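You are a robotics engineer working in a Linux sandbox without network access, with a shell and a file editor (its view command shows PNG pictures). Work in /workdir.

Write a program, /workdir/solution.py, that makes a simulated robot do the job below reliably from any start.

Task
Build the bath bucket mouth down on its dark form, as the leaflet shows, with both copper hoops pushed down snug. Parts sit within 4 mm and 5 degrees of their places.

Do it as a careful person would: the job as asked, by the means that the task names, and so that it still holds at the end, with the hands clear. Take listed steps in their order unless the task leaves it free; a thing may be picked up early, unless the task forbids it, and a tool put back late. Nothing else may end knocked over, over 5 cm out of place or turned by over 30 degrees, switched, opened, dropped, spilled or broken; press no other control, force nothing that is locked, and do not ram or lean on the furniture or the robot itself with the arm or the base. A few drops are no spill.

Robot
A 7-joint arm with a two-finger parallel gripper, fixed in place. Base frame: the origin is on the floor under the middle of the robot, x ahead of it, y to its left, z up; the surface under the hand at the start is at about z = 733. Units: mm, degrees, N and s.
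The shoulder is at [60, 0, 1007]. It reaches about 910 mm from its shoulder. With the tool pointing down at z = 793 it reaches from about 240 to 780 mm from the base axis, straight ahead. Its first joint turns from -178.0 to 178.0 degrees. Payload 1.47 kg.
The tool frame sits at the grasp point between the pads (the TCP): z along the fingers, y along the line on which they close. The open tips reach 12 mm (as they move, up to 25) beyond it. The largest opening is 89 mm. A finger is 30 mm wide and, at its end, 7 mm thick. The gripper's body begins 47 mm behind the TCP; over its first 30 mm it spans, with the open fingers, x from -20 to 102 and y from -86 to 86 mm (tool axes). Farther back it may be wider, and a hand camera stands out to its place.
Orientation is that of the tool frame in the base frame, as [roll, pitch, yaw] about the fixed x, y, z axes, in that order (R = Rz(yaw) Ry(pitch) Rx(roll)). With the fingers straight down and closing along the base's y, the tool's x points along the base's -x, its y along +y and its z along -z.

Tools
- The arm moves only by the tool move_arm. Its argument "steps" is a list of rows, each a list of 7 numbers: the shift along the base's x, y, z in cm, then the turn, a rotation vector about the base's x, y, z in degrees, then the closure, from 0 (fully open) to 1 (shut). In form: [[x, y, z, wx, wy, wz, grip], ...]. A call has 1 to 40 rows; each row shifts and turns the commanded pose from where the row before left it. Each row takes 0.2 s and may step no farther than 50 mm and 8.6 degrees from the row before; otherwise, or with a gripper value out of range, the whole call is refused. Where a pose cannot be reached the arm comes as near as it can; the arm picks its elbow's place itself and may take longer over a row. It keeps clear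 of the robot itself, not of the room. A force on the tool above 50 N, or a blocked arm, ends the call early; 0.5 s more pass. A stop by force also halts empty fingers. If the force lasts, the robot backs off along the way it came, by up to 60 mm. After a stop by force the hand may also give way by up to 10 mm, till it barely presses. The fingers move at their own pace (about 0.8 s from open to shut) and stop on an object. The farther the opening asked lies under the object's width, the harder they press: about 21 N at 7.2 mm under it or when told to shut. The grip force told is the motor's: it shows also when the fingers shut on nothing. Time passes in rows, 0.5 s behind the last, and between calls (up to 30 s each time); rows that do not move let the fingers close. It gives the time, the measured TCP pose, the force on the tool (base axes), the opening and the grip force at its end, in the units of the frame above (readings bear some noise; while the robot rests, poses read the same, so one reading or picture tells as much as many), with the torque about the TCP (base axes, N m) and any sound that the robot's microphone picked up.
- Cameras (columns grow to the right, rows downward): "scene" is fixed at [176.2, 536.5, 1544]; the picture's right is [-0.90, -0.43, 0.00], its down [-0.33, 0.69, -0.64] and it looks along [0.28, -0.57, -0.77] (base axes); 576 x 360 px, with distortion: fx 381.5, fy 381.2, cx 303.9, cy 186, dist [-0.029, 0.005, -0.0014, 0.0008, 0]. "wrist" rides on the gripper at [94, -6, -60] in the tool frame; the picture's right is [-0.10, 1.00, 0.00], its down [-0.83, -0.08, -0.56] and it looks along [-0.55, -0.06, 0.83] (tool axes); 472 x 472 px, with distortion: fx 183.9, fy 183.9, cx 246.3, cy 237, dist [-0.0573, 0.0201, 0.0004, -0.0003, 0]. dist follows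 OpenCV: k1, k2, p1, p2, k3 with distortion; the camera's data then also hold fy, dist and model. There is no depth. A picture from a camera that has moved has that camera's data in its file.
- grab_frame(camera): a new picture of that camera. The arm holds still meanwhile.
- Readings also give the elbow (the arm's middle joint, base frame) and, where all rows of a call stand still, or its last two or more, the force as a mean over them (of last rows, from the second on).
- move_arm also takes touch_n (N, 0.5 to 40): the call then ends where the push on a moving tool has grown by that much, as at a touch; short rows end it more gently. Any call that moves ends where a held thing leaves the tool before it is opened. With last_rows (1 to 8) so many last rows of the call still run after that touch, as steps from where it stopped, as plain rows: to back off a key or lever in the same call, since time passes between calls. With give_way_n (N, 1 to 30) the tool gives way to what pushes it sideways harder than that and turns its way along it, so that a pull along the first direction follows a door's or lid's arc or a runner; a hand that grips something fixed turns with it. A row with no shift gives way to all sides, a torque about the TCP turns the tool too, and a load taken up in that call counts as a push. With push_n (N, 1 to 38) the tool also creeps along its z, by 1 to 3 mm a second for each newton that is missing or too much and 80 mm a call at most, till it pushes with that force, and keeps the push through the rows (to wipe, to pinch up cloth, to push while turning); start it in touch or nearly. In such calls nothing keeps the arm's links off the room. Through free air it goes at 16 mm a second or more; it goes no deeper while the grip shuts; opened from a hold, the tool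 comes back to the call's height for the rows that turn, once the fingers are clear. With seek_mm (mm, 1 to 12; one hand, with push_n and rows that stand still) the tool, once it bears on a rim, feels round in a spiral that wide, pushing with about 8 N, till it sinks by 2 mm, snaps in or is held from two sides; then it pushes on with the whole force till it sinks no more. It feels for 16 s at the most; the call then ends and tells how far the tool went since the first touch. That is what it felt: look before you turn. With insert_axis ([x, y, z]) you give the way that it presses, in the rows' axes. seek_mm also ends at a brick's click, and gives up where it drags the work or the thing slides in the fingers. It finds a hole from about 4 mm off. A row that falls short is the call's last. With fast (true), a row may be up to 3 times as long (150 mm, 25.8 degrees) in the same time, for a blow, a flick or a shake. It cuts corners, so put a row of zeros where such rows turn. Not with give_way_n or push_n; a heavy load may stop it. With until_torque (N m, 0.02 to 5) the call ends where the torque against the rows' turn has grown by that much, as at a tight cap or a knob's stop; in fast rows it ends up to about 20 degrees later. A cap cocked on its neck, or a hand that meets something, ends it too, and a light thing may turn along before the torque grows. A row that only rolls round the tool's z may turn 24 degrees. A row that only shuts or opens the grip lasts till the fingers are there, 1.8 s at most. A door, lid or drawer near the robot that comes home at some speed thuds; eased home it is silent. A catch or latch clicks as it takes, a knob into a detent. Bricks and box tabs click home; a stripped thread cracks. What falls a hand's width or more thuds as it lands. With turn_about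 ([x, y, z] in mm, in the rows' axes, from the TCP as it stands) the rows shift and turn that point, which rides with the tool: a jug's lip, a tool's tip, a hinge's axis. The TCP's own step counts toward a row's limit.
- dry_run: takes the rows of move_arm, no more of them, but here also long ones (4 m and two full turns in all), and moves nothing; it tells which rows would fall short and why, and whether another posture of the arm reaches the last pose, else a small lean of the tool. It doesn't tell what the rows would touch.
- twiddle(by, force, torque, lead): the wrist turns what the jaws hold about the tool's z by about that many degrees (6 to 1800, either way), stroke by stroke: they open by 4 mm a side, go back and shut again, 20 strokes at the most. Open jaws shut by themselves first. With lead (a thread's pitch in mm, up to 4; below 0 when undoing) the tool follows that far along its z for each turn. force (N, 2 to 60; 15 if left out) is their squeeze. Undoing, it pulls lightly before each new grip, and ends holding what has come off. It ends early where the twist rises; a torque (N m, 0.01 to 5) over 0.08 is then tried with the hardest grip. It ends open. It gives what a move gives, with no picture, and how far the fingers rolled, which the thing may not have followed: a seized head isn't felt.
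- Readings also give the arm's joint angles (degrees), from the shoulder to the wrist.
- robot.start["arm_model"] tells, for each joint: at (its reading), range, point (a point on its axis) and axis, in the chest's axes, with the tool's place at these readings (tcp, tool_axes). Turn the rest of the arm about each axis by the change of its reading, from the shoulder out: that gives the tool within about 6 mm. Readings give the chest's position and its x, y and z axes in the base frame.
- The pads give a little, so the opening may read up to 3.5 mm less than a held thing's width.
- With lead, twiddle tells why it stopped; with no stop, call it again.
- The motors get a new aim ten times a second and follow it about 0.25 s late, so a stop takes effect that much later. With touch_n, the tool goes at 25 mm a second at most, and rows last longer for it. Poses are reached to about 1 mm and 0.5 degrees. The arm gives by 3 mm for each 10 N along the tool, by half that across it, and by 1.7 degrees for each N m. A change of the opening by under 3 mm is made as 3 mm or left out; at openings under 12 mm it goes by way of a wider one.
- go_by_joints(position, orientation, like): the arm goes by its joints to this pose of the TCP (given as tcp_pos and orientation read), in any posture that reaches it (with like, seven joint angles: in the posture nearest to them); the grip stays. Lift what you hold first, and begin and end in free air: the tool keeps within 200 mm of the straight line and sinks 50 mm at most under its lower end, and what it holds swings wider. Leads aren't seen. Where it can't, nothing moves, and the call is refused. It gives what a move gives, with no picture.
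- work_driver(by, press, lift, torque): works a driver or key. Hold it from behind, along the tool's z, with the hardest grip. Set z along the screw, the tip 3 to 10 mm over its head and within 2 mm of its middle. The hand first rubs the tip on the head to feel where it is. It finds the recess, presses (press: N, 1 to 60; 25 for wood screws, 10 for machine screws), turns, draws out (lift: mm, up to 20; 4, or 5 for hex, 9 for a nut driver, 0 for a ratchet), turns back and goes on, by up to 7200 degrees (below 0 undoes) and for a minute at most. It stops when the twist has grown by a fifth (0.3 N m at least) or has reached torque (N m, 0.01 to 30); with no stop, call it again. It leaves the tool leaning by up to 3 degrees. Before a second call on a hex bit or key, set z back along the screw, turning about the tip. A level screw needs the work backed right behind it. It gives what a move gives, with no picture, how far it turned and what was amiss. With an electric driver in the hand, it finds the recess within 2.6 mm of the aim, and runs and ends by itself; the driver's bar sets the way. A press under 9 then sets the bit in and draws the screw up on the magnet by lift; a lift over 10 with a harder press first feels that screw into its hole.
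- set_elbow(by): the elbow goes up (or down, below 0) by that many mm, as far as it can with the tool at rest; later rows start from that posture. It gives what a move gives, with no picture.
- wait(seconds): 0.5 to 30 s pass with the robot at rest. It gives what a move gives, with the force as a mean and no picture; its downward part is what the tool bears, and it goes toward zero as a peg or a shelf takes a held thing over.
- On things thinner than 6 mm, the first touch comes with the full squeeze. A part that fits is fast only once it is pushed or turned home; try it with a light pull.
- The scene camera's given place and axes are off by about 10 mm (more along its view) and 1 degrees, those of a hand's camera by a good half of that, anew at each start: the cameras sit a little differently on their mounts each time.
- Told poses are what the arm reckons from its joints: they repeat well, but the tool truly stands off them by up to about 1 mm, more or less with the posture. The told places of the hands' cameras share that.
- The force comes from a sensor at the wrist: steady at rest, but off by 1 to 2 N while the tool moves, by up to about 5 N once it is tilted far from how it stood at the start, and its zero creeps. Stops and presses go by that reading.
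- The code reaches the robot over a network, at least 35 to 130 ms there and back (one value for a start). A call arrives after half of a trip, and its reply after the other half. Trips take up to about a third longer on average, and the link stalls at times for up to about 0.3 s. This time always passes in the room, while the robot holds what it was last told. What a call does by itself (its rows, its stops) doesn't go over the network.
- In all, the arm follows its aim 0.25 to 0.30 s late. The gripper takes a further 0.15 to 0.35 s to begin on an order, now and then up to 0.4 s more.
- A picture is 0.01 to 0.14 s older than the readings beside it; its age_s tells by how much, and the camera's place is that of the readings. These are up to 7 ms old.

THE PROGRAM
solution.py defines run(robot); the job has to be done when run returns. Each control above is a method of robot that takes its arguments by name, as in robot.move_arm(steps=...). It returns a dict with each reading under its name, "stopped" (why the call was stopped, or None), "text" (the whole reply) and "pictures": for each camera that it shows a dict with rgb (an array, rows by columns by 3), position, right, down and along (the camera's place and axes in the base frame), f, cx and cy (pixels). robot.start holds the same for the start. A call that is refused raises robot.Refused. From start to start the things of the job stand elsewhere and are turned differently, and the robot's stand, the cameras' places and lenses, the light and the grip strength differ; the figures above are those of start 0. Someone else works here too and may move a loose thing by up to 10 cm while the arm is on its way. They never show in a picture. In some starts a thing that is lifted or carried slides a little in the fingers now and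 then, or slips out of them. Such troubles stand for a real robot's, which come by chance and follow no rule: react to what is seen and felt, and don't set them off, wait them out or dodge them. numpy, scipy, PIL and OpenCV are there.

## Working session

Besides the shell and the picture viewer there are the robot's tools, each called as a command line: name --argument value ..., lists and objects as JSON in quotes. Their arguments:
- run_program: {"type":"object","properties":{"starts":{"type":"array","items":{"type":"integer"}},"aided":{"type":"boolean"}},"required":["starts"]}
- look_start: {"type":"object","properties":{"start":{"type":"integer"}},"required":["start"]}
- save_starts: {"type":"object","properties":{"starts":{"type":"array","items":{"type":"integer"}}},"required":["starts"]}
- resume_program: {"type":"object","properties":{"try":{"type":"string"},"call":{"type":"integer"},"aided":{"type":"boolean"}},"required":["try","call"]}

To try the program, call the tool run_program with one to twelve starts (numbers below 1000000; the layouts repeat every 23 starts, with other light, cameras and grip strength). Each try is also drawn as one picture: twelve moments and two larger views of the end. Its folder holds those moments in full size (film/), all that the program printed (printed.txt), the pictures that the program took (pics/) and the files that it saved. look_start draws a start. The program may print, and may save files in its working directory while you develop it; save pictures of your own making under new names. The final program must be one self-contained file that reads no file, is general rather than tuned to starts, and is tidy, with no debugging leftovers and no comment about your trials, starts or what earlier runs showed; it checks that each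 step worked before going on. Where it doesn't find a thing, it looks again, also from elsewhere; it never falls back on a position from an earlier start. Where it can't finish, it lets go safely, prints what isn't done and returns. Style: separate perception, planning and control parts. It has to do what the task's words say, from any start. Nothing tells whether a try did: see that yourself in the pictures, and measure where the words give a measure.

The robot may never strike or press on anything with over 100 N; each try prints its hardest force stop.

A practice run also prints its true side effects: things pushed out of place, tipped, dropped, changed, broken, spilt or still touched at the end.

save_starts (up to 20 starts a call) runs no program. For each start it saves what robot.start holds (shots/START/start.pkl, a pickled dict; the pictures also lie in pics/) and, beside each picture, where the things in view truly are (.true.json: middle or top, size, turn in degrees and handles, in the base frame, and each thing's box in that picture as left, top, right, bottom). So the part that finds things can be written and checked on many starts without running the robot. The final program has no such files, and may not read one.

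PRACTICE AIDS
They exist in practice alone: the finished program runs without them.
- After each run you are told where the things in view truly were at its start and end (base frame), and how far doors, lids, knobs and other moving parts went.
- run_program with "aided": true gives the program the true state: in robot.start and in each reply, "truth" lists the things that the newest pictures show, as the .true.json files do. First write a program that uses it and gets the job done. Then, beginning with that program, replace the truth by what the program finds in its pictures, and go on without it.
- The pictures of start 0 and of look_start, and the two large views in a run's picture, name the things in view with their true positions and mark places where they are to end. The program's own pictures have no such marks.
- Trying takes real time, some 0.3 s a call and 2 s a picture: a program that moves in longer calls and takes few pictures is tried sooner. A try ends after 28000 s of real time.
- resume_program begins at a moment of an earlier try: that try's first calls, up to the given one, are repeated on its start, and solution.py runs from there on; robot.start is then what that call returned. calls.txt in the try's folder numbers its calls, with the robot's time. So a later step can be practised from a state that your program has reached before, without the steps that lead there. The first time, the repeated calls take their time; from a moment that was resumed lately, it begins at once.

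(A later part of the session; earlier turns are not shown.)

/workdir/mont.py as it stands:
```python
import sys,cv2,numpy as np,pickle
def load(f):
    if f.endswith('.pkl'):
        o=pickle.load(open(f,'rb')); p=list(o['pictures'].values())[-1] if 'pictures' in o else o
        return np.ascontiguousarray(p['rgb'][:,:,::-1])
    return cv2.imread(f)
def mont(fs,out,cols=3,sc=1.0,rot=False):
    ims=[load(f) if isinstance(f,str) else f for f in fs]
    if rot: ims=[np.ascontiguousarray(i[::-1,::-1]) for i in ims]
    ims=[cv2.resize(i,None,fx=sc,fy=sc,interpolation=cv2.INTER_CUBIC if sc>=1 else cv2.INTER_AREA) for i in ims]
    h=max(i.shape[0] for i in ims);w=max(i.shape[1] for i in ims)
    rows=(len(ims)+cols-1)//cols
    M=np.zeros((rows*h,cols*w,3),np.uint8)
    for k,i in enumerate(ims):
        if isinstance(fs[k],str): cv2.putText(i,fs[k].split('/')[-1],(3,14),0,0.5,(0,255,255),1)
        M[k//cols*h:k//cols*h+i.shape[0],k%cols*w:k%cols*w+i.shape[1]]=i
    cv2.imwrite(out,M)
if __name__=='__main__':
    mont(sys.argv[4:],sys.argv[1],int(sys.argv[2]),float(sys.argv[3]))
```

```bash
cd /workdir && cat src/50_arm.py src/60_job.py dev.py e5.py
```

```text
# ======================================================================================
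# Control: the arm
# ======================================================================================

WIDE_OPEN = 89.0


def camera_pose(picture):
    return frame(picture["position"], picture["along"], x=picture["right"])


class Arm:
    """Moves and readings. Each move starts from the measured pose, so errors do not add up."""

    def __init__(self, robot):
        self.robot = robot
        self.note(robot.start)
        self.opening = self.gap
        self.mount = inverse(self.pose) @ camera_pose(robot.start["pictures"]["wrist"])

    def note(self, reply):
        self.pose, self.joints = pose_of(reply), np.array(reply["joint angles"])
        self.gap, self.force = reply["finger_gap"], np.array(reply["force"])
        self.stopped = reply.get("stopped")

    def row(self, offset=(0, 0, 0), spin=(0, 0, 0)):
        closure = np.clip(1 - self.opening / WIDE_OPEN, 0, 1)
        return [float(value) for value in (*np.divide(offset, 10), *spin, closure)]

    def run_rows(self, rows, **options):
        for first in range(0, len(rows), 40):
            self.note(self.robot.move_arm(steps=rows[first:first + 40], **options))
            if self.stopped:
                break

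    def rows_through(self, poses, step, step_angle=8.0):
        way = [self.pose]
        for pose in poses:
            way += between(way[-1], pose, step, step_angle)
        return [self.row(*difference(a, b)) for a, b in zip(way, way[1:])]

    def move(self, *poses, step=40.0):
        """Goes straight through the poses, so many mm a row."""
        self.run_rows(self.rows_through(poses, step) + [self.row()])
        if self.stopped:
            raise Trouble(f"a move was stopped: {self.stopped}")

    def move_by(self, offset, step=40.0):
        self.move(moved(self.pose, offset), step=step)

    def settle(self, pose, step=40.0):
        """Goes to the pose, and makes up for what it falls short by."""
        self.move(pose, step=step)
        offset, spin = difference(self.pose, pose)
        if np.linalg.norm(offset) > 0.3 or np.linalg.norm(spin) > 0.15:
            self.move(pose)
        if np.linalg.norm(difference(self.pose, pose)[0]) > 3:
            raise Trouble("the arm fell short of a pose")

    def touch(self, pose, force, step=2.0):
        """Goes towards the pose until the push has grown by the force. Tells whether it did."""
        self.run_rows(self.rows_through([pose], step), touch_n=force)
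        return bool(self.stopped)

    def rest(self):
        """Holds still for a steady reading of the force."""
        self.run_rows([self.row()] * 2)
        return self.force

    def grip(self, opening):
        self.opening = opening
        self.run_rows([self.row()] * 2)

    def swing(self, pose, joints):
        """Goes to the pose by the joints."""
        angles = Rotation.from_matrix(pose[:3, :3]).as_euler("xyz", degrees=True)
        try:
            self.note(self.robot.go_by_joints(position=pose[:3, 3].tolist(), orientation=angles.tolist(),
                                              like=joints.tolist()))
        except self.robot.Refused as refusal:
            raise Trouble(f"a move was refused: {refusal}") from refusal
        if self.stopped:
            raise Trouble(f"a move was stopped: {self.stopped}")

    def look(self):
        picture = self.robot.grab_frame(camera="wrist")["pictures"]["wrist"]
        return View(picture, self.pose, self.mount, self.pose, self.gap)


# ======================================================================================
# Control: looking round and getting about
# ======================================================================================

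SURVEY_PASSES = ((-60, 230, -130, 5), (70, 210, 0, 30), (40, 220, 120, 15))
SURVEY_SIDES = (-350, -175, 0, 190, 380)


class Worker:
    """The arm with what it knows of its bench."""

    def __init__(self, robot):
        self.arm = Arm(robot)
        self.planner = Planner(robot.start, self.arm.mount[:3, 3])
        self.kinematics = self.planner.kinematics
        self.bench = self.load = None

    def travel(self, goal):
        """Goes to a pose in free air, over everything on the bench."""
        arm = self.arm
        above, stops = self.planner.route(Space(self.bench.others()), arm.pose, arm.joints, goal, arm.gap, self.load)
        if above[2, 3] > arm.pose[2, 3] + 1:
            arm.move(above)
        for joints in stops:
            arm.swing(self.kinematics.forward(joints)[0], joints)
        arm.move(goal)

    def viewpoint(self, point, twist, pitch):
        """The downward pose at the point, drawn in as far as the reach asks for."""
        inward = -level(self.kinematics.bearing(point))
        for way in (*range(0, 200, 20), -40, -80, -120):
            pose = self.planner.downward(point + way * inward, twist, pitch)
            if self.kinematics.posture(pose) is not None:
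                return pose
        raise Trouble("a viewpoint is out of reach")

    def look_from(self, pose):
        self.travel(pose)
        return self.arm.look()

    def look_from_above(self, point):
        pose = self.viewpoint(point, 0, 15)
        self.arm.swing(pose, self.kinematics.posture(pose))
        self.arm.rest()
        return self.arm.look()

    def look_round(self):
        """Views of the whole bench from three sides."""
        views, sides = [], SURVEY_SIDES
        for x, height, twist, pitch in SURVEY_PASSES[::1 if self.arm.joints[6] < 0 else -1]:
            for y in sides:
                views.append(self.look_from(self.viewpoint(apply(self.bench.board, (x, y, height)), twist, pitch)))
            sides = sides[::-1]
        return views

    def find_bench(self):
        """Finds the board, calibrates the camera on it and finds all parts."""
        arm = self.arm
        views = [View(picture, np.eye(4), camera_pose(picture), arm.pose, arm.gap)
                 for picture in arm.robot.start["pictures"].values()]
        height = self.kinematics.shoulder[2] - 268
        for bearings in ((), (-40, 20, 80), (140, -100)):
            views += [self.look_from_above(480 * level(bearing) + (height + 400) * UP) for bearing in bearings]
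            board = find_board(views, height)
            overview = [self.look_from_above(apply(board, (-40, y, 340))) for y in (150, -150)]
            views += overview
            self.bench = Bench(Kit(1.0), find_board(views, height))
            close = overview + self.look_round()
            kit, board, score = calibrate(close, self.bench.board)
            if score > 0.38:
                self.bench = Bench(kit, board)
                self.feel_height()
                self.bench.survey(close)
                return
        raise Trouble("the work board was not found")

    def feel_height(self):
        """Touches the form's top, and corrects the heights that the camera tells."""
        arm, kit, board = self.arm, self.bench.kit, self.bench.board
        contact = self.planner.downward(apply(board, (0, 0, kit.deck + fingertip(0))), arm.joints[6] / 2)
        self.travel(moved(contact, 130 * UP))
        arm.grip(0)
        arm.move(moved(contact, 6 * UP))
        if not arm.touch(moved(contact, -6 * UP), 3, step=0.7):
            raise Trouble("the form was not felt where it was seen")
        error = arm.pose[2, 3] - contact[2, 3] + 0.3
        arm.mount[2, 3] -= error
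        self.bench = Bench(kit, moved(board, error * UP))
        arm.move(moved(contact, 130 * UP))


import pickle
np.set_printoptions(precision=2,suppress=True,linewidth=200)
LOG=[]
_look=Arm.look
def look(self,name=''):
    picture = self.robot.grab_frame(camera="wrist")["pictures"]["wrist"]
    LOG.append(dict(name=name,cam='wrist',pic=picture,pose=self.pose.copy(),gap=self.gap))
    return View(picture, self.pose, self.mount, self.pose, self.gap)
Arm.look=look
def eul(T): return Rotation.from_matrix(T[:3,:3]).as_euler('xyz',degrees=True)
def run(robot):
    try: main(robot)
    finally: pickle.dump(LOG,open('log.pkl','wb'))
def restore(robot,d):
    global a,kin,kit,B,H,fx,pl
    s,B,m,H,st=pickle.load(open(f'/workdir/runs/{d}/state.pkl','rb'))
    a=Arm.__new__(Arm); a.robot=robot; a.note(robot.wait(seconds=0.5)); a.mount=m; pl=Planner(st,m[:3,3]); kin=pl.kinematics; kit=Kit(s); fx=kit.fixtures(B)
    a.opening=a.gap if a.gap>11.5 else 0
def down(p,j7,pitch=0): return shift(*p)@turn(0,0,kin.bearing(p)-j7)@turn(180,0,0)@turn(0,pitch,0)
def jump(T): a.swing(T,kin.posture(T))
def rel(T): P=inverse(B)@T; return P[:3,3],eul(P)
def travel(T,sp,load=None):
    f,qs=pl.route(sp,a.pose,a.joints,T,a.gap,load)
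    if f[2,3]>a.pose[2,3]+1: a.move(f)
    for q in qs: a.swing(kin.forward(q)[0],q)
    a.move(T)
def keep(w,robot,name='state.pkl'):
    b=w.bench; k=b.kit; kinds={k.stave:0,k.bottom:1,k.hoops[0]:2,k.hoops[1]:3}
    st=getattr(w,'st',None) or {k:robot.start[k] for k in ('arm_model','chest position','chest axes')}
    pickle.dump(dict(s=k.scale,B=b.board,m=w.arm.mount,st=st,opening=w.arm.opening,loose=[(kinds[t.shape],t.pose) for t in b.loose],built=[(kinds[t.shape],t.pose) for t in b.built],
      obst=[t and (t.shape.corners,t.pose) for t in (b.leaflet,b.basket)]),open(name,'wb'))
def unkeep(f):
    d=pickle.load(open(f,'rb')); k=Kit(d['s']); b=Bench(k,d['B']); sh=[k.stave,k.bottom,*k.hoops]
    b.loose=[Thing(sh[i],p) for i,p in d['loose']]; b.built=[Thing(sh[i],p) for i,p in d['built']]
    b.leaflet,b.basket=[o and Thing(loft(o[0][:4],o[0][4:],7),o[1]) for o in d['obst']]
    return d,b,Planner(d['st'],d['m'][:3,3])
def resume(robot,f,cls=None):
    d,b,pl=unkeep('/workdir/runs/'+f); w=(cls or Worker).__new__(cls or Worker); w.st=d['st']
    a=w.arm=Arm.__new__(Arm); a.robot=robot; a.note(robot.wait(seconds=0.5)); a.mount=d['m']; a.opening=d['opening']
    w.planner=pl; w.kinematics=pl.kinematics; w.bench=b; w.load=None
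    return w
def main(robot):
    w=resume(robot,'014_start19/state.pkl'); a=w.arm; b=w.bench; kit=b.kit; pl=w.planner; B=b.board
    b.loose=[t for t in b.loose if apply(inverse(B),t.centre)[1]<550]
    def near(x,y): return min(b.loose_of(kit.stave),key=lambda t:np.linalg.norm(t.centre-apply(B,(x,y,0))))
    t=near(-73,-146); a.grip(62)
    for beta,flip,along,roll in ((0,1,10,0),(22,1,28,0),(-45,1,-10,0),(-58,1,-25,0),(0,1,0,8)):
        b.loose.remove(t); sp=Space(b.others())
        def grip(t):
            bite=7
            for _ in range(3): bite+=min(pl.room(sp,t.pose@side_grip(kit,-1,beta,along,bite,fl,roll).local,kit.stave_width(along),limit=1),0)+1e-3
            return side_grip(kit,-1,beta,along,bite,fl,roll),bite
        fl=1
        if (t.pose@side_grip(kit,-1,beta,along,3,1).local)[:3,0]@t.pose[:3,2]<0: fl=-1
        g,bite=grip(t); G=t.pose@g.local
        w.travel(moved(G,50*UP+40*t.pose[:3,1])); V=[a.look()]; a.move(moved(G,25*UP)); V.append(a.look())
        t,sc=fit_stave(V,t,b.others()); c=sp.clearance(t); t=Thing(t.shape,moved(t.pose,-c*UP)); g,bite=grip(t); G=t.pose@g.local
        a.settle(G,15); f0=a.force; a.grip(0); f=a.force-f0; a.move_by(50*UP,20); v=a.look('held'); H=inverse(g.local)
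        h,s2=fit([v],Thing(kit.stave,a.pose@H),(),ROUGH); D=inverse(a.pose@H)@h.pose
        print(beta,roll,round(sc,2),round(c,1),round(bite,1),f,a.gap,round(g.width,1),'held',round(s2,2),D[:3,3].round(1),eul(D).round(1))
        if beta==22:
            P=a.pose; Q=moved(P,120*UP,-t.pose[:3,1]*np.sign(np.cross(t.pose[:3,2],UP)@-t.pose[:3,1])*80); a.move(moved(P,120*UP),Q); v=a.look('held')
            h,s2=fit([v],Thing(kit.stave,a.pose@H),(),ROUGH); D=inverse(a.pose@H)@h.pose
            print('  upright',h.pose[2,2],round(s2,2),D[:3,3].round(1),eul(D).round(1)); a.move(moved(P,120*UP),P)
        a.move(moved(G,2*UP),step=20); a.grip(62); a.move_by(40*UP); b.loose.append(t)
    t=near(202,284); b.loose.remove(t); a.grip(0)
    for pitch,F in ((0,3),(25,3)):
        top=t.centre+UP*5.3
        C=pl.downward(top,0,pitch); C=C@shift(15*(pitch>0),0,-fingertip(0))
        w.travel(moved(C,60*UP)); V=[a.look()]; a.move(moved(C,6*UP)); 
        hit=a.touch(moved(C,-5*UP),F,1); print('touch',hit,a.pose[2,3]-C[2,3],a.rest())
        a.move_by(-1.3*UP); print(a.rest()); d=B[:3,:3]@[20,25*(1 if pitch else -1),0]
        a.run_rows([a.row(d/8)]*8); print(a.force); a.move_by(60*UP); V=[a.look('drag')]; a.move_by(B[:3,1]*50); V.append(a.look())
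        r=[fit_stave(V,Thing(t.shape,moved(t.pose,d*u)),b.others()) for u in (0,.33,.66,1)]; n,sc=max(r,key=lambda x:x[1])
        print('drag',d,*difference(t.pose,n.pose),sc); t=n
```

```bash
cd /workdir && cat src/10_shapes.py src/30_view.py
```

```text
class Hull:
    """A convex body."""

    def __init__(self, corners):
        self.corners = np.asarray(corners, float)
        self.planes = np.unique(np.round(ConvexHull(self.corners).equations, 4), axis=0)
        self.centre = (self.corners.min(0) + self.corners.max(0)) / 2
        self.radius = np.linalg.norm(self.corners - self.centre, axis=1).max()

    def distance(self, points):
        """How far each point is outside, at the least; below 0 inside."""
        return (points @ self.planes[:, :3].T + self.planes[:, 3]).max(-1)

    def hides(self, eye, points, margin):
        """Whether the body, grown by the margin, lies between the eye and each point."""
        start = self.planes[:, :3] @ eye + self.planes[:, 3] - margin
        slope = (points - eye) @ self.planes[:, :3].T + 1e-9
        cross = -start / slope
        return np.where(slope < 0, cross, 0).max(1, initial=0) < np.where(slope > 0, cross, 1).min(1, initial=1)


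class Shape:
    """Convex bodies, and points along their edges.

    An edge point is four vectors: its place, the stretch of edge that it stands for, and the
    normals of the two faces that meet there.
    """

    def __init__(self, hulls, edges):
        self.hulls, self.edges = hulls, edges
        self.corners = np.vstack([hull.corners for hull in hulls])
        self.centre = (self.corners.min(0) + self.corners.max(0)) / 2
        self.radius = np.linalg.norm(self.corners - self.centre, axis=1).max()

    def __add__(self, other):
        return Shape(self.hulls + other.hulls, np.concatenate([self.edges, other.edges]))


def loft_edges(lower, upper, spacing):
    """The edge points of the body between two like polygons that run counter-clockwise."""
    sides = unit(np.cross(np.roll(lower, -1, 0) - lower, upper - lower))
    lid = unit(np.cross(upper[1] - upper[0], upper[-1] - upper[0]))
    lid *= np.sign(lid @ (upper[0] - lower[0]))
    edges = []
    for k in range(len(lower)):
        for a, b, face in ((lower[k - 1], lower[k], -lid), (upper[k - 1], upper[k], lid),
                           (lower[k], upper[k], sides[k])):
            count = max(1, round(np.linalg.norm(b - a) / spacing))
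            edges += [(a + (b - a) * (i + 0.5) / count, (b - a) / count, sides[k - 1], face)
                      for i in range(count)]
    return np.array(edges)


def loft(lower, upper, spacing=4.0):
    return Shape([Hull(np.vstack([lower, upper]))], loft_edges(lower, upper, spacing))


def box(xs, ys, zs, spacing=4.0):
    lower, upper = (np.array([(xs[0], ys[0], z), (xs[1], ys[0], z), (xs[1], ys[1], z),
                              (xs[0], ys[1], z)], float) for z in zs)
    return loft(lower, upper, spacing)


def circle(radius, z, count=120):
    return radius * level(np.arange(count) * 360 / count) + z * UP


def dodecagon(apothem, z):
    return apothem / np.cos(np.radians(15)) * level(15 + 30 * np.arange(12)) + z * UP


def ring(inner, outer, zs):
    """A ring with these (lower, upper) radii and heights."""
    inside, outside = ([circle(r, z) for r, z in zip(radii, zs)] for radii in (inner, outer))
    edges = [loft_edges(*outside, 20), loft_edges(inside[0][::-1], inside[1][::-1], 20)]
    hulls = [Hull([rim[i] for rim in inside + outside for i in (k - 5, k)]) for k in range(0, 120, 5)]
    return Shape(hulls, np.concatenate(edges))


class Thing:
    """A shape at a pose."""

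    def __init__(self, shape, pose):
        self.shape, self.pose = shape, pose
        self.centre = apply(pose, shape.centre)

    @property
    def corners(self):
        return apply(self.pose, self.shape.corners)

    def distance(self, points, limit=30.0):
        """How far each point is from the thing, up to the limit."""
        out = np.full(len(points), float(limit))
        near = np.flatnonzero(((points - self.centre) ** 2).sum(1) < (self.shape.radius + limit) ** 2)
        if len(near):
            local = apply(inverse(self.pose), points[near])
            inside = ((local > self.shape.corners.min(0) - limit)
                      & (local < self.shape.corners.max(0) + limit)).all(1)
            if inside.any():
                gaps = [hull.distance(local[inside]) for hull in self.shape.hulls]
                out[near[inside]] = np.min(gaps, 0, initial=limit)
        return out

    def may_hide(self, eye, other):
        ray, towards = other.centre - eye, self.centre - eye
        aside = towards - ray * min(max(towards @ ray / (ray @ ray), 0), 1)
        return aside @ aside < (self.shape.radius + other.shape.radius) ** 2

    def hides(self, eye, points, margin=0.0):
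        """Whether the thing lies between the eye and each point."""
        out = np.zeros(len(points), bool)
        back = inverse(self.pose)
        eye, points = apply(back, eye), apply(back, points)
        rays = unit(points - eye)
        for hull in self.shape.hulls:
            towards = hull.centre - eye
            near = towards @ towards - (rays @ towards) ** 2 < (hull.radius + margin) ** 2
            if near.any():
                out[near] |= hull.hides(eye, points[near], margin)
        return out


# ======================================================================================
# Perception: pictures, and shapes fitted to their edges
# ======================================================================================


def sample(image, pixels):
    """The image's values at these pixels, however they are arranged."""
    flat = pixels.reshape(-1, 2)
    table = np.zeros((len(flat) // 512 + 1, 512, 2), np.float32)
    table.reshape(-1, 2)[:len(flat)] = flat
    values = cv2.remap(image, table, None, cv2.INTER_LINEAR, borderMode=cv2.BORDER_REPLICATE)
    return values.reshape(-1, *image.shape[2:])[:len(flat)].reshape(pixels.shape[:-1] + image.shape[2:])


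class View:
    """A picture with its camera, which sits at `mount` on the `carrier`.

    All pictures of one camera share the same mount array, so a calibration corrects them all.
    """

    def __init__(self, picture, carrier, mount, tool, gap):
        self.rgb, self.carrier, self.mount = picture["rgb"], carrier, mount
        self.focal = np.array([picture["f"], picture.get("fy", picture["f"])])
        self.middle = np.array([picture["cx"], picture["cy"]])
        self.lens = np.array(picture.get("dist", np.zeros(5)), float)
        self.size = np.array(self.rgb.shape[1::-1])
        opponents = np.float32([[0.33, 0.34, 0.33], [1, -1, 0], [0.4, 0.4, -0.8]])
        self.colour = cv2.GaussianBlur(self.rgb.astype(np.float32) @ opponents.T, (0, 0), 0.6)
        self.free = np.ones(self.rgb.shape[:2], np.uint8)
        for ranges in hand_boxes(gap):
            corners = apply(tool, list(itertools.product(*ranges)))
            cv2.fillConvexPoly(self.free, cv2.convexHull(np.int32(self.project(corners))), 0)
        self.free = cv2.erode(self.free, np.ones((9, 9), np.uint8), borderValue=0)

    @property
    def pose(self):
        return self.carrier @ self.mount

    @property
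    def eye(self):
        return self.pose[:3, 3]

    def project(self, points):
        x, y, depth = np.moveaxis(apply(inverse(self.pose), points), -1, 0)
        depth = np.maximum(depth, 0.4 * np.sqrt(x * x + y * y) + 1e-6)
        x, y = x / depth, y / depth
        k1, k2, p1, p2, k3 = self.lens
        r = np.minimum(x * x + y * y, 1.2 * ((self.size / 2 / self.focal) ** 2).sum())
        gain = 1 + r * (k1 + r * (k2 + r * k3)) + 2 * (p1 * y + p2 * x)
        return self.middle + self.focal * np.stack([x * gain + p2 * r, y * gain + p1 * r], -1)

    def rays(self, pixels):
        plain = (np.reshape(pixels, (-1, 1, 2)) - self.middle) / self.focal
        plain = cv2.undistortPointsIter(plain, np.eye(3), self.lens, None, None, (3, 30, 1e-6))[:, 0]
        return (unit(np.c_[plain, np.ones(len(plain))]) @ self.pose[:3, :3].T).reshape(*np.shape(pixels)[:-1], 3)

    def shows(self, pixels):
        at = np.clip(pixels + 0.5, 0, self.size - 1).astype(int)
        return self.free[at[..., 1], at[..., 0]] > 0

    def edge_map(self):
        """Per pixel: how near a clear edge is (0 to 1), and the unit vector across that edge."""
        smooth = cv2.GaussianBlur(self.colour, (0, 0), 0.6)
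        dx, dy = (cv2.Scharr(smooth, -1, *order, scale=1 / 32) for order in ((1, 0), (0, 1)))
        xx, xy, yy = (dx * dx).sum(2), (dx * dy).sum(2), (dy * dy).sum(2)
        strength, angle = np.hypot(xx - yy, 2 * xy) ** 0.5, np.arctan2(2 * xy, xx - yy) / 2
        across = np.stack([np.cos(angle), np.sin(angle)], -1)
        grid = np.indices(angle.shape)[::-1].transpose(1, 2, 0)
        crest = strength >= np.maximum(sample(strength, grid + across), sample(strength, grid - across))
        gap, nearest = ndimage.distance_transform_edt(~crest | (strength < 2.5), return_indices=True)
        strength, across = strength[tuple(nearest)], across[tuple(nearest)]
        nearness = np.exp(-gap ** 2 / 4.5) * strength ** 2 / (strength ** 2 + 16)
        return np.dstack([nearness, across]).astype(np.float32)

    def edge_support(self, starts, ends, count, others=()):
        """For points along straight edges: how well the picture bears them out, and if it shows them."""
        shares = ((np.arange(count) + 0.5) / count)[:, None]
        points = starts[..., None, :] + shares * (ends - starts)[..., None, :]
        pixels = self.project(points)
        shown = self.shows(pixels)
        for other in others:
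            shown[shown] = ~other.hides(self.eye, points[shown], 1.5)
        at = pixels[shown].round().astype(int)
        found = self.edge_map[at[:, 1], at[:, 0]]
        along = np.broadcast_to(unit(pixels[..., -1:, :] - pixels[..., :1, :]), pixels.shape)[shown]
        support = np.zeros(shown.shape)
        support[shown] = found[:, 0] * np.exp(-(found[:, 1:] * along).sum(1) ** 2 / 0.08)
        return support, shown


def visible_edges(view, thing, others):
    """The edge points of the thing that the view should show, and their stretches."""
    eye = view.eye
    places, stretches, first, second = thing.shape.edges.transpose(1, 0, 2)
    sight = unit(apply(inverse(thing.pose), eye) - places)
    a, b = (sight * first).sum(1), (sight * second).sum(1)
    crease = ((first * second).sum(1) < 0.7) & (np.minimum(a, b) > 0.15)
    chosen = np.flatnonzero((a * b < 0) | crease)
    points = apply(thing.pose, places[chosen] + 3 * sight[chosen])
    keep = view.shows(view.project(points))
    for other in others:
        if keep.any() and other.may_hide(eye, thing):
            keep[keep] = ~other.hides(eye, points[keep])
    return apply(thing.pose, places[chosen[keep]]), stretches[chosen[keep]] @ thing.pose[:3, :3].T


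class EdgeMatch:
    """The steps in colour that the views show near the edges of some things.

    Per edge point: `gains` tells how its image moves across the edge as it moves (pixels per mm),
    `offsets` (pixels) and `strengths` describe the three strongest steps within reach.
    """

    def __init__(self, views, things, others, reach):
        parts = []
        for number, view in enumerate(views):
            points, stretches = map(np.vstack, zip(*(visible_edges(view, thing, others) for thing in things)))
            parts.append((np.full(len(points), number), points, *self.look_across(view, points, stretches, reach)))
        self.numbers, self.points, self.gains, self.offsets, self.strengths, self.weights = map(
            np.concatenate, zip(*parts))

    @staticmethod
    def look_across(view, points, stretches, reach):
        pixels = view.project(points[:, None] + np.vstack([np.zeros(3), 0.1 * np.eye(3)]))
        motion = (pixels[:, 1:] - pixels[:, :1]) * 10
        along = np.einsum("nk,nkj->nj", stretches, motion)
        across = unit(along[:, ::-1] * [1, -1])
        steps = np.arange(-reach - 1.5, reach + 1.6, 0.5)
        line = pixels[:, :1] + steps[:, None] * across[:, None]
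        profile = sum(sample(view.colour, line + share * along[:, None]) for share in (-0.33, 0, 0.33)) / 3
        slope = np.linalg.norm(profile[:, 4:] - profile[:, :-4], axis=2) / 2
        before, here, after = slope[:, :-2], slope[:, 1:-1], slope[:, 2:]
        peak = (here >= before) & (here > after)
        offset = steps[3:-3] + peak * 0.25 * (after - before) / np.maximum(2 * here - before - after, 1e-3)
        best = np.argsort(-here * peak, axis=1)[:, :3]
        return (np.einsum("nkj,nj->nk", motion, across), np.take_along_axis(offset, best, 1),
                np.take_along_axis(here * peak, best, 1), np.minimum(np.linalg.norm(along, axis=1), 6) / 4)

    def agreement(self, moves, spread):
        clarity = self.strengths ** 2 / (self.strengths ** 2 + 16)
        return clarity * np.exp(-0.5 * ((self.offsets - moves) / spread) ** 2)

    def score(self):
        """The share of the expected edges that the pictures show."""
        return float(self.weights @ self.agreement(0, 0.7).max(1) / (self.weights.sum() + 3))

    def rigid_motion(self, origin):
        """How the images move as the points shift and turn about the origin, in base axes."""
        return np.c_[self.gains, np.radians(np.cross(self.points - origin, self.gains))]

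    def solve(self, jacobian, spread, stiffness, rest=0.0):
        """The change of parameters that lays the edges on the steps, held by springs to `rest`."""
        change = np.zeros(jacobian.shape[1])
        for width in spread * np.array([1.6, 1.3, 1, 1, 1]):
            pull = self.agreement((jacobian @ change)[:, None], width)
            pull *= self.weights[:, None] / (pull.sum(1, keepdims=True) + 0.2)
            change = np.linalg.solve((jacobian.T * pull.sum(1)) @ jacobian + stiffness,
                                     jacobian.T @ (pull * self.offsets).sum(1) + stiffness @ (rest + 0 * change))
        return change


ROUGH = ((7, 2.5), (4, 1.2), (3, 0.6), (2, 0.5))
FINE = ROUGH[1:]
LOOSE = (0.3,) * 6


def fit(views, thing, others=(), stages=FINE, stiffness=LOOSE):
    """The thing moved onto its edges, and its score.

    Stages are (reach, spread) in pixels. The stiffness holds it back along and about its own axes.
    """
    pose = thing.pose
    axes = np.kron(np.eye(2), pose[:3, :3])
    for reach, spread in stages:
        match = EdgeMatch(views, [Thing(thing.shape, pose)], others, reach)
        change = match.solve(match.rigid_motion(pose[:3, 3]), spread, axes * stiffness @ axes.T,
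                             np.concatenate(difference(pose, thing.pose)))
        pose = moved(pose, change[:3], change[3:])
    found = Thing(thing.shape, pose)
    return found, EdgeMatch(views, [found], others, 2).score()
```

```bash
cd /workdir && cat src/32_lines.py src/33_parts.py lib.py
```

```text
# ======================================================================================
# Perception: straight edges in space
# ======================================================================================


def picture_lines(view, floor):
    """The straight edges in a picture, each as the two rays to its ends."""
    finder = cv2.createLineSegmentDetector(cv2.LSD_REFINE_STD, 0.8, 0.6, 0.9)
    found = [finder.detect(np.uint8(np.clip(layer, 0, 255)))[0]
             for layer in (view.colour[..., 0], view.colour[..., 1:].sum(2) + 60)]
    ends = np.vstack([np.zeros((0, 2, 2))] + [lines.reshape(-1, 2, 2) for lines in found if lines is not None])
    ends = ends[(np.linalg.norm(ends[:, 1] - ends[:, 0], axis=1) > 14) & view.shows(ends.mean(1))]
    rays = view.rays(ends) if len(ends) else np.zeros((0, 2, 3))
    return rays[(rays[..., 2] < (floor - view.eye[2]) / 650).all(1)]


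def line_support(views, starts, ends, count, covers=()):
    """Per view and line: how well the view bears the line out, and how much of it the view shows."""
    return np.mean([view.edge_support(starts, ends, count, covers) for view in views], -1).swapaxes(0, 1)


def line_scores(views, lines):
    """How well the views bear out each line; views that see it from the same side share one vote."""
    support, shown = line_support(views, lines[:, 0], lines[:, 1], 8).swapaxes(1, 2)
    eyes = np.array([view.eye for view in views])
    sides = np.float32(unit(np.cross(lines[:, :1] - eyes, lines[:, 1:] - eyes)))
    alike = np.exp(150 * (sides @ sides.swapaxes(1, 2) - 1))
    votes = 1 / np.maximum(np.einsum("nuv,nv->nu", alike, shown), 1)
    return (votes * support ** 2).sum(1) / ((votes * shown).sum(1) + 2)


def find_lines(views, floor, ceiling):
    """The straight edges between two heights that several views agree on, the surest first."""
    rays = [picture_lines(view, floor) for view in views]
    eyes = np.vstack([np.tile(view.eye, (len(own), 1)) for view, own in zip(views, rays)])
    every = np.vstack(rays)
    normals = unit(np.cross(every[:, 0], every[:, 1]))
    middles, spans = unit(every.sum(1)), unit(every[:, 1] - every[:, 0])
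    halves = (every[:, 1] * spans).sum(1) / (every[:, 1] * middles).sum(1)
    lines, scores = [], []
    for view, own in zip(views, rays):
        aside = ((eyes - view.eye) * normals).sum(1)
        depths = aside / (own @ normals.T + 1e-9)
        heights = view.eye[2] + depths * own[..., 2:]
        mine, theirs = np.nonzero(((heights > floor) & (heights < ceiling)).all(1) & (np.abs(aside) > 45))
        ends = view.eye + depths[mine, :, theirs, None] * own[mine]
        seen = ends - eyes[theirs, None]
        low, high = np.sort((seen * spans[theirs, None]).sum(2) / (seen * middles[theirs, None]).sum(2), 1).T
        half = halves[theirs]
        overlap = np.minimum(high, half) - np.maximum(low, -half)
        alike = overlap > 0.55 * (np.maximum(high, half) - np.minimum(low, -half))
        mine, ends = mine[alike], ends[alike]
        score = line_scores(views, ends)
        for line in np.unique(mine):
            best = np.argmax(score * (mine == line))
            lines.append(ends[best])
            scores.append(score[best])
    order = np.argsort(scores)[::-1][:np.count_nonzero(np.greater(scores, 0.18))]
    lines, scores = np.reshape(lines, (-1, 2, 3))[order], np.array(scores)[order]
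    keep = np.ones(len(lines), bool)
    for k, line in enumerate(lines):
        if keep[k]:
            keep[k + 1:] &= line_distance(line, lines[k + 1:]).max(1, initial=0) > 3
    return lines[keep], scores[keep]


def line_distance(line, points):
    along = line[1] - line[0]
    share = np.clip((points - line[0]) @ along / (along @ along), 0, 1)
    return np.linalg.norm(points - line[0] - share[..., None] * along, axis=-1)


def apart_from(lines, things, gap):
    """Which lines do not lie wholly on one of the things."""
    points = np.linspace(lines[:, 0], lines[:, 1], 3, axis=1).reshape(-1, 3)
    return np.all([thing.distance(points, gap).reshape(-1, 3).max(1) >= gap for thing in things], 0)


# ======================================================================================
# Perception: the parts
# ======================================================================================


def nearest_views(views, point, count=7):
    showing = [view for view in views if view.shows(view.project(point))] or views
    return sorted(showing, key=lambda view: np.linalg.norm(view.eye - point))[:count]


def separation(a, b, limit=10.0):
    """The room between two things, up to the limit; below 0 where they overlap."""
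    if np.linalg.norm(a.centre - b.centre) > a.shape.radius + b.shape.radius + limit:
        return limit
    return min(p.distance(apply(q.pose, np.vstack([q.shape.edges[:, 0], q.shape.hulls[0].centre])), limit).min()
               for p, q in ((a, b), (b, a)))


def swing_outline(views, line, outline, centres, covers=()):
    """Swings a flat outline round a line, from each of these centres (along it, away from it).

    Gives the best support that the views lend it, and its frame there: x along the line.
    """
    base = frame(line.mean(0), line[1] - line[0], x=(0.3, 0.5, 0.8))
    along, away = base[:3, 2], level(np.arange(0, 360, 4.0)) @ base[:3, :3].T
    flat = np.add(outline, np.reshape(centres, (-1, 1, 1, 2)))
    corners = base[:3, 3] + flat[..., :1] * along + flat[..., 1:] * away[:, None]
    covers = [thing for thing in covers if thing.distance(line, 40.0).min() < 40]
    support, shown = line_support(nearest_views(views, base[:3, 3]), corners, np.roll(corners, 1, 2), 3, covers)
    score = np.sqrt(support.sum(0) / (shown.sum(0) + 1)).mean(-1)
    k, n = np.unravel_index(score.argmax(), score.shape)
    return score[k, n], frame(corners[k, n].mean(0), np.cross(along, away[n]), x=along)


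def stave_guesses(views, lines, kit, covers):
    """Scored poses of staves that have one of the lines as an edge."""
    half_length, half_width = kit.stave_length / 2, 22.0 * kit.scale
    oblong = np.array([(-1, -1), (1, -1), (1, 1), (-1, 1)]) * (half_length, half_width)
    for line in lines:
        half, ways = np.linalg.norm(line[1] - line[0]) / 2, []
        if 14 < half < half_length + 8:
            ways.append((0, oblong, [(sign * (half_length - half), half_width + more)
                                     for sign in (-1, 1) for more in (-1, 1)]))
        if 14 < half < half_width + 5:
            ways.append((1, oblong[:, ::-1], [(aside, half_length) for aside in (-3, 0, 3)]))
        for long_axis, outline, centres in ways:
            score, pose = swing_outline(views, line, outline, centres, covers)
            yield score, frame(pose[:3, 3] - 3 * abs(pose[2, 2]) * UP, pose[:3, long_axis], x=pose[:3, 2])


def bottom_guesses(views, lines, kit):
    outline = dodecagon(kit.bottom_apothem, 0)[:, :2]
    for line in lines:
        if 28 < np.linalg.norm(line[1] - line[0]) < 50:
            yield swing_outline(views, line, outline, [(0, kit.bottom_apothem)])


def hoop_guesses(lines, kit):
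    """Scored poses of level circles that many of the lines are chords of."""
    radius, chords = kit.hoop_radii.mean(), (lines[:, 1] - lines[:, 0]) * (1, 1, 0)
    lengths = np.minimum(np.linalg.norm(chords, axis=1, keepdims=True), radius)
    inward = np.cross(UP, unit(chords)) * np.sqrt(radius ** 2 - lengths ** 2 / 12)
    centres = np.vstack([lines.mean(1) + inward, lines.mean(1) - inward])
    sectors = np.degrees(np.arctan2(*np.vstack([inward, -inward]).T[:2])) // 10
    for centre in centres:
        near = np.linalg.norm((centres - centre) * (1, 1, 0.5), axis=1) < 9
        yield len(set(sectors[near])) / 36, shift(*centres[near].mean(0) - 3 * UP)


def best_guesses(guesses, least, count, apart):
    """The best poses that differ from each other."""
    chosen = []
    for score, pose in sorted(guesses, key=lambda guess: -guess[0]):
        if score > least and all(np.linalg.norm(pose[:3, 3] - other[:3, 3]) > apart for other in chosen):
            chosen.append(pose)
    return chosen[:count]


def best_fit(views, things, others, stages=ROUGH):
    views = nearest_views(views, things[0].centre)
    return max((fit(views, thing, others, stages) for thing in things), key=lambda found: found[1])


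def turned_over(stave):
    """The stave in the four ways in which it may fill its place."""
    return [Thing(stave.shape, stave.pose @ turn(*spin)) for spin in np.vstack([np.zeros(3), 180 * np.eye(3)])]


def fit_stave(views, stave, others):
    """The best fit of a stave near this pose, whichever way round it lies, and its score."""
    stave, score = best_fit(views, turned_over(stave), others)
    for _ in range(3):
        nearby = [Thing(stave.shape, stave.pose @ change) for sign in (-1, 1) for change in (
            shift(3 * sign, 0, 0), shift(0, 3 * sign, 0), shift(0, 0, 4 * sign), turn(0, 0, 9 * sign),
            turn(0, 4 * sign, 0))]
        rival, better = best_fit(views, turned_over(stave)[1:] + nearby, others, FINE)
        if better < score + 0.01:
            return (rival, better) if better > score else (stave, score)
        stave, score = rival, better
    return stave, score


def find_leaflet(lines, board, table):
    """The leaning sheet behind the board, as a wedge; None if the lines show none."""
    local = apply(inverse(board), lines)
    lines = lines[(local[..., 0].min(1) > 150) & (lines[..., 2].min(1) > table + 25)]
    lengths = np.linalg.norm(lines[:, 1] - lines[:, 0], axis=1)
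    found = [(800, None, None)]
    for line in lines[(lengths > 50) & (np.abs(lines[:, 1, 2] - lines[:, 0, 2]) < 4)][:40]:
        back = np.cross(line[1] - line[0], UP)
        for lean in range(10, 46, 2):
            sheet = frame(line.mean(0), UP, x=back * (back @ board[:3, 0])) @ turn(0, lean, 0)
            on = np.abs(apply(inverse(sheet), lines)[..., 0]).max(1) < 4
            found.append((lengths[on].sum(), sheet, lines[on]))
    _, sheet, lines = max(found, key=lambda entry: entry[0])
    if sheet is None:
        return None
    ys = np.percentile(apply(inverse(sheet), lines)[..., 1], (0.5, 99.5)) + (-8, 8)
    foot = (table - sheet[2, 3]) / sheet[2, 2]
    return Thing(box((-2, 80), ys, (foot, foot + 0.75 * (ys[1] - ys[0])), spacing=8), sheet)


def find_basket(lines, scores, table):
    """The basket, from the corner that two sides of its rim make; None if the lines show none."""
    lengths = np.linalg.norm(lines[:, 1] - lines[:, 0], axis=1)
    keep = (lines[..., 2].min(1) > table + 45) & (np.ptp(lines[..., 2], axis=1) < 12) & (lengths > 55)
    lines, weights = lines[keep], (lengths * scores ** 2)[keep]
    found = [(25, None, None)]
    for a, b in itertools.permutations(lines[:40], 2):
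        u, v = unit((a[1] - a[0]) * (1, 1, 0)), unit((b[1] - b[0]) * (1, 1, 0))
        corner = a.mean(0) + u * (u @ (b.mean(0) - a.mean(0)))
        rim = frame(corner, UP, x=a.mean(0) - corner)
        if abs(u @ v) < 0.1 and (b.mean(0) - corner) @ rim[:3, 1] > 0:
            local = apply(inverse(rim), lines)
            arms = [((np.abs(local[..., 1 - k]) < 8) & (np.abs(local[..., k] - 150) < 160)
                     & (np.abs(local[..., 2]) < 10)).all(1) for k in (0, 1)]
            if min(arm.sum() for arm in arms) > 0:
                rim = rim @ shift(*(np.average(local[arms[1 - k], :, k].mean(1), weights=weights[arms[1 - k]])
                                    for k in (0, 1)), local[arms[0] | arms[1], :, 2].mean())
                found.append((2 * np.sqrt(weights[arms[0]].sum() * weights[arms[1]].sum()), rim, rim[2, 3] - table))
    _, rim, height = max(found, key=lambda entry: entry[0])
    if rim is None:
        return None
    lower, upper = (np.array([(near, near, z), (far, near, z), (far, far, z), (near, far, z)])
                    for near, far, z in ((12, 310, -height), (-4, 326, 3)))
    return Thing(loft(lower, upper, spacing=6), rim)


class Bench:
    """What is known of the things on the table. Parts are loose until they are built in."""

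    def __init__(self, kit, board):
        self.kit, self.board = kit, board
        self.table_height = board[2, 3] - kit.board_thickness
        table = box((-900, 900), (-900, 900), (-200, -kit.board_thickness), spacing=100)
        self.fixtures = [Thing(table, board)] + kit.fixtures(board)
        self.leaflet = self.basket = None
        self.built, self.loose = [], []

    def others(self, *parts):
        things = self.fixtures + [self.leaflet, self.basket] + self.built + self.loose
        return [thing for thing in things if thing and thing not in parts]

    def loose_of(self, shape):
        return [part for part in self.loose if part.shape is shape]

    def may_rest(self, part):
        """Whether the part would touch something there, and be inside nothing."""
        gaps = [separation(part, other) + 8 * (other is self.basket) for other in self.others(part)]
        return -3.5 < min(gaps) < 4 and not (self.leaflet and self.leaflet.distance(part.centre[None]) < 12)

    def survey(self, views):
        """Finds all loose parts and obstacles anew."""
        kit, board, earlier, self.loose = self.kit, self.board, self.loose, []
        lines, scores = find_lines(views, self.table_height - 5, self.table_height + 185)

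        def unexplained():
            return lines[apart_from(lines, self.others(), 3)][:400]

        def seen_before(*shapes):
            return [part.pose for part in earlier if part.shape in shapes]

        self.leaflet = self.leaflet or find_leaflet(lines, board, self.table_height)
        aside = apart_from(lines, self.others(), 15)
        aside &= kit.board.hulls[0].distance(apply(inverse(board), lines) * (1, 1, 0)).min(1) > 0
        self.basket = self.basket or find_basket(lines[aside], scores[aside], self.table_height)

        poses = best_guesses(hoop_guesses(unexplained(), kit), 0.2, 5, 30) + seen_before(*kit.hoops)
        self.adopt(views, [Thing(hoop, pose) for pose in poses for hoop in kit.hoops], 0.42)
        if not self.built:
            poses = best_guesses(bottom_guesses(views, unexplained(), kit), 0.3, 6, 8) + seen_before(kit.bottom)
            poses += [board @ shift(*kit.stand) @ shift(x, y, kit.bottom_apothem) @ turn(90, 0, 0)
                      for x in (-10, 10) for y in (-20, 0, 20)]
            self.adopt(views, [Thing(kit.bottom, pose @ shift(0, 0, z)) for pose in poses for z in (-4, 4)], 0.5)
        poses = [board @ shift(x, 0, 0) @ kit.in_slot(slot, np.sign(slot[1]))
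                 for slot in kit.slots for x in (-14, 0, 14)] + seen_before(kit.stave)
        covers = []
        for _ in range(2):
            poses += best_guesses(stave_guesses(views, unexplained(), kit, covers), 0.45, 30, 8)
            self.adopt(views, [Thing(kit.stave, pose) for pose in poses], 0.5)
            poses, covers = [], self.loose + self.built
            if sum(part.shape is kit.stave for part in covers) == STAVES:
                break

    def adopt(self, views, guesses, least):
        """Takes in the guesses that the views bear out, the surest first."""
        fits = [best_fit(views, [guess], self.others()) for guess in guesses]
        is_stave = bool(guesses) and guesses[0].shape is self.kit.stave
        if is_stave:
            poses = best_guesses([(score, part.pose) for part, score in fits], 0.28, 30, 4)
            fits = [best_fit(views, turned_over(Thing(self.kit.stave, pose)), self.others()) for pose in poses]
        for part, _ in sorted(fits, key=lambda found: -found[1]):
            wanted = sum(other.shape is part.shape for other in self.others()) < (STAVES if is_stave else 1)
            if wanted and all(np.linalg.norm(part.centre - other.centre) > 8 for other in self.loose):
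                part, score = best_fit(views, [part], self.others())
                if is_stave and score > 0.4:
                    part, score = fit_stave(views, part, self.others())
                if score > least and self.may_rest(part):
                    part.score = score
                    self.loose.append(part)


import os; os.environ['OPENBLAS_NUM_THREADS']='1'
import glob,pickle,sys,time
for _f in sorted(glob.glob('/workdir/src/*.py')): exec(compile(open(_f).read(),_f,'exec'))
from truth import truth
from mont import mont
np.set_printoptions(precision=2,suppress=True,linewidth=200); cv2.setNumThreads(1)
def load_views(d,mount=None,names=None):
    L=[l for l in pickle.load(open(f'{d}/log.pkl','rb')) if l['cam']=='wrist' and (names is None or l['name'] in names)]
    if mount is None:
        m=np.mean([inverse(l['pose'])@frame(l['pic']['position'],l['pic']['along'],x=l['pic']['right']) for l in L],0); mount=frame(m[:3,3],m[:3,2],x=m[:3,0])
    return [View(l['pic'],l['pose'],mount,l['pose'],l['gap']) for l in L]
def draw(v,things,others=(),sc=2,centre=None,size=120,gamma=.8):
    x,y,w,h=0,0,*v.size
    if centre is not None:
        x,y=np.clip(v.project(np.array(centre,float))-size/2,0,v.size-size).astype(int); w=h=size
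    im=cv2.resize((255*(v.rgb[y:y+h,x:x+w,::-1]/255.)**gamma).astype(np.uint8),None,fx=sc,fy=sc,interpolation=cv2.INTER_CUBIC)
    for k,t in enumerate(things):
        for p in (v.project(visible_edges(v,t,[o for o in others if o is not t])[0])-[x,y]+.5)*sc-.5: cv2.circle(im,tuple(np.int32(np.round(p))),1,[(255,0,0),(0,160,0),(255,0,255),(0,0,255)][k%4],-1)
    return im
def survey(i):
    d=f'/workdir/runs/006_start{i}'; s,B,m=pickle.load(open(d+'/cal.pkl','rb')); return Kit(s),B,load_views(d,m)
SUR=[0,1,2,4,5,6,8,10,12,16,22]
def eul(T): return Rotation.from_matrix(T[:3,:3]).as_euler('xyz',degrees=True)
def top(bench,extra=(),sc=.75,org=(330,620),size=(560,1080)):
    im=np.full((int(size[0]*sc),int(size[1]*sc),3),30,np.uint8); Bi=inverse(bench.board)
    def pix(P): P=apply(Bi,P); return np.int32(np.c_[(org[1]-P[:,1])*sc,(org[0]-P[:,0])*sc]*16)
    for ts,c in ((bench.fixtures[1:],(110,110,110)),([t for t in (bench.leaflet,bench.basket) if t],(0,0,255)),(bench.built,(0,200,0)),(bench.loose,(0,220,255)),(extra,(255,200,0))):
        for t in ts:
            for h in t.shape.hulls: cv2.polylines(im,[cv2.convexHull(pix(apply(t.pose,h.corners)))],True,c,1,cv2.LINE_AA,4)
            if t.shape is bench.kit.stave and abs(t.pose[2,2])<.9: cv2.circle(im,tuple(int(x) for x in pix(apply(t.pose,[(0,0,40)]))[0]//16),4,c,-1 if t.pose[2,0]>0 else 1)
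    return im
def report(bench,T):
    out=[]
    for t in bench.loose:
        name={bench.kit.stave:'stave',bench.kit.bottom:'bottom',bench.kit.hoops[0]:'large',bench.kit.hoops[1]:'small'}[t.shape]
        c=[x for x in T if name in x['name']]
        x=min(c,key=lambda x:np.linalg.norm(x['centre']-t.centre)) if c else dict(centre=[0,0,0],tilt=0); e=np.linalg.norm(x['centre']-t.centre)
        tl=angle_between((t.pose@turn(0,LEAN,0))[:3,2],UP)
        if name!='stave': out.append(f'{name}:{t.score:.2f}:{e:.1f}')
        elif e>3 or abs(tl-x['tilt'])>2 or t.score<.65: out.append(f'!{t.score:.2f}:{e:.1f}:{x["tilt"]}/{tl:.0f}')
    return f'{len(bench.loose_of(bench.kit.stave))}/{sum("stave" in x["name"] for x in T)} '+' '.join(out)
exec(compile(open('/workdir/dev.py').read(),'dev.py','exec'))
def state(i): return unkeep(f'/workdir/runs/{"006" if i in SUR else "014"}_start{i}/state.pkl')
```

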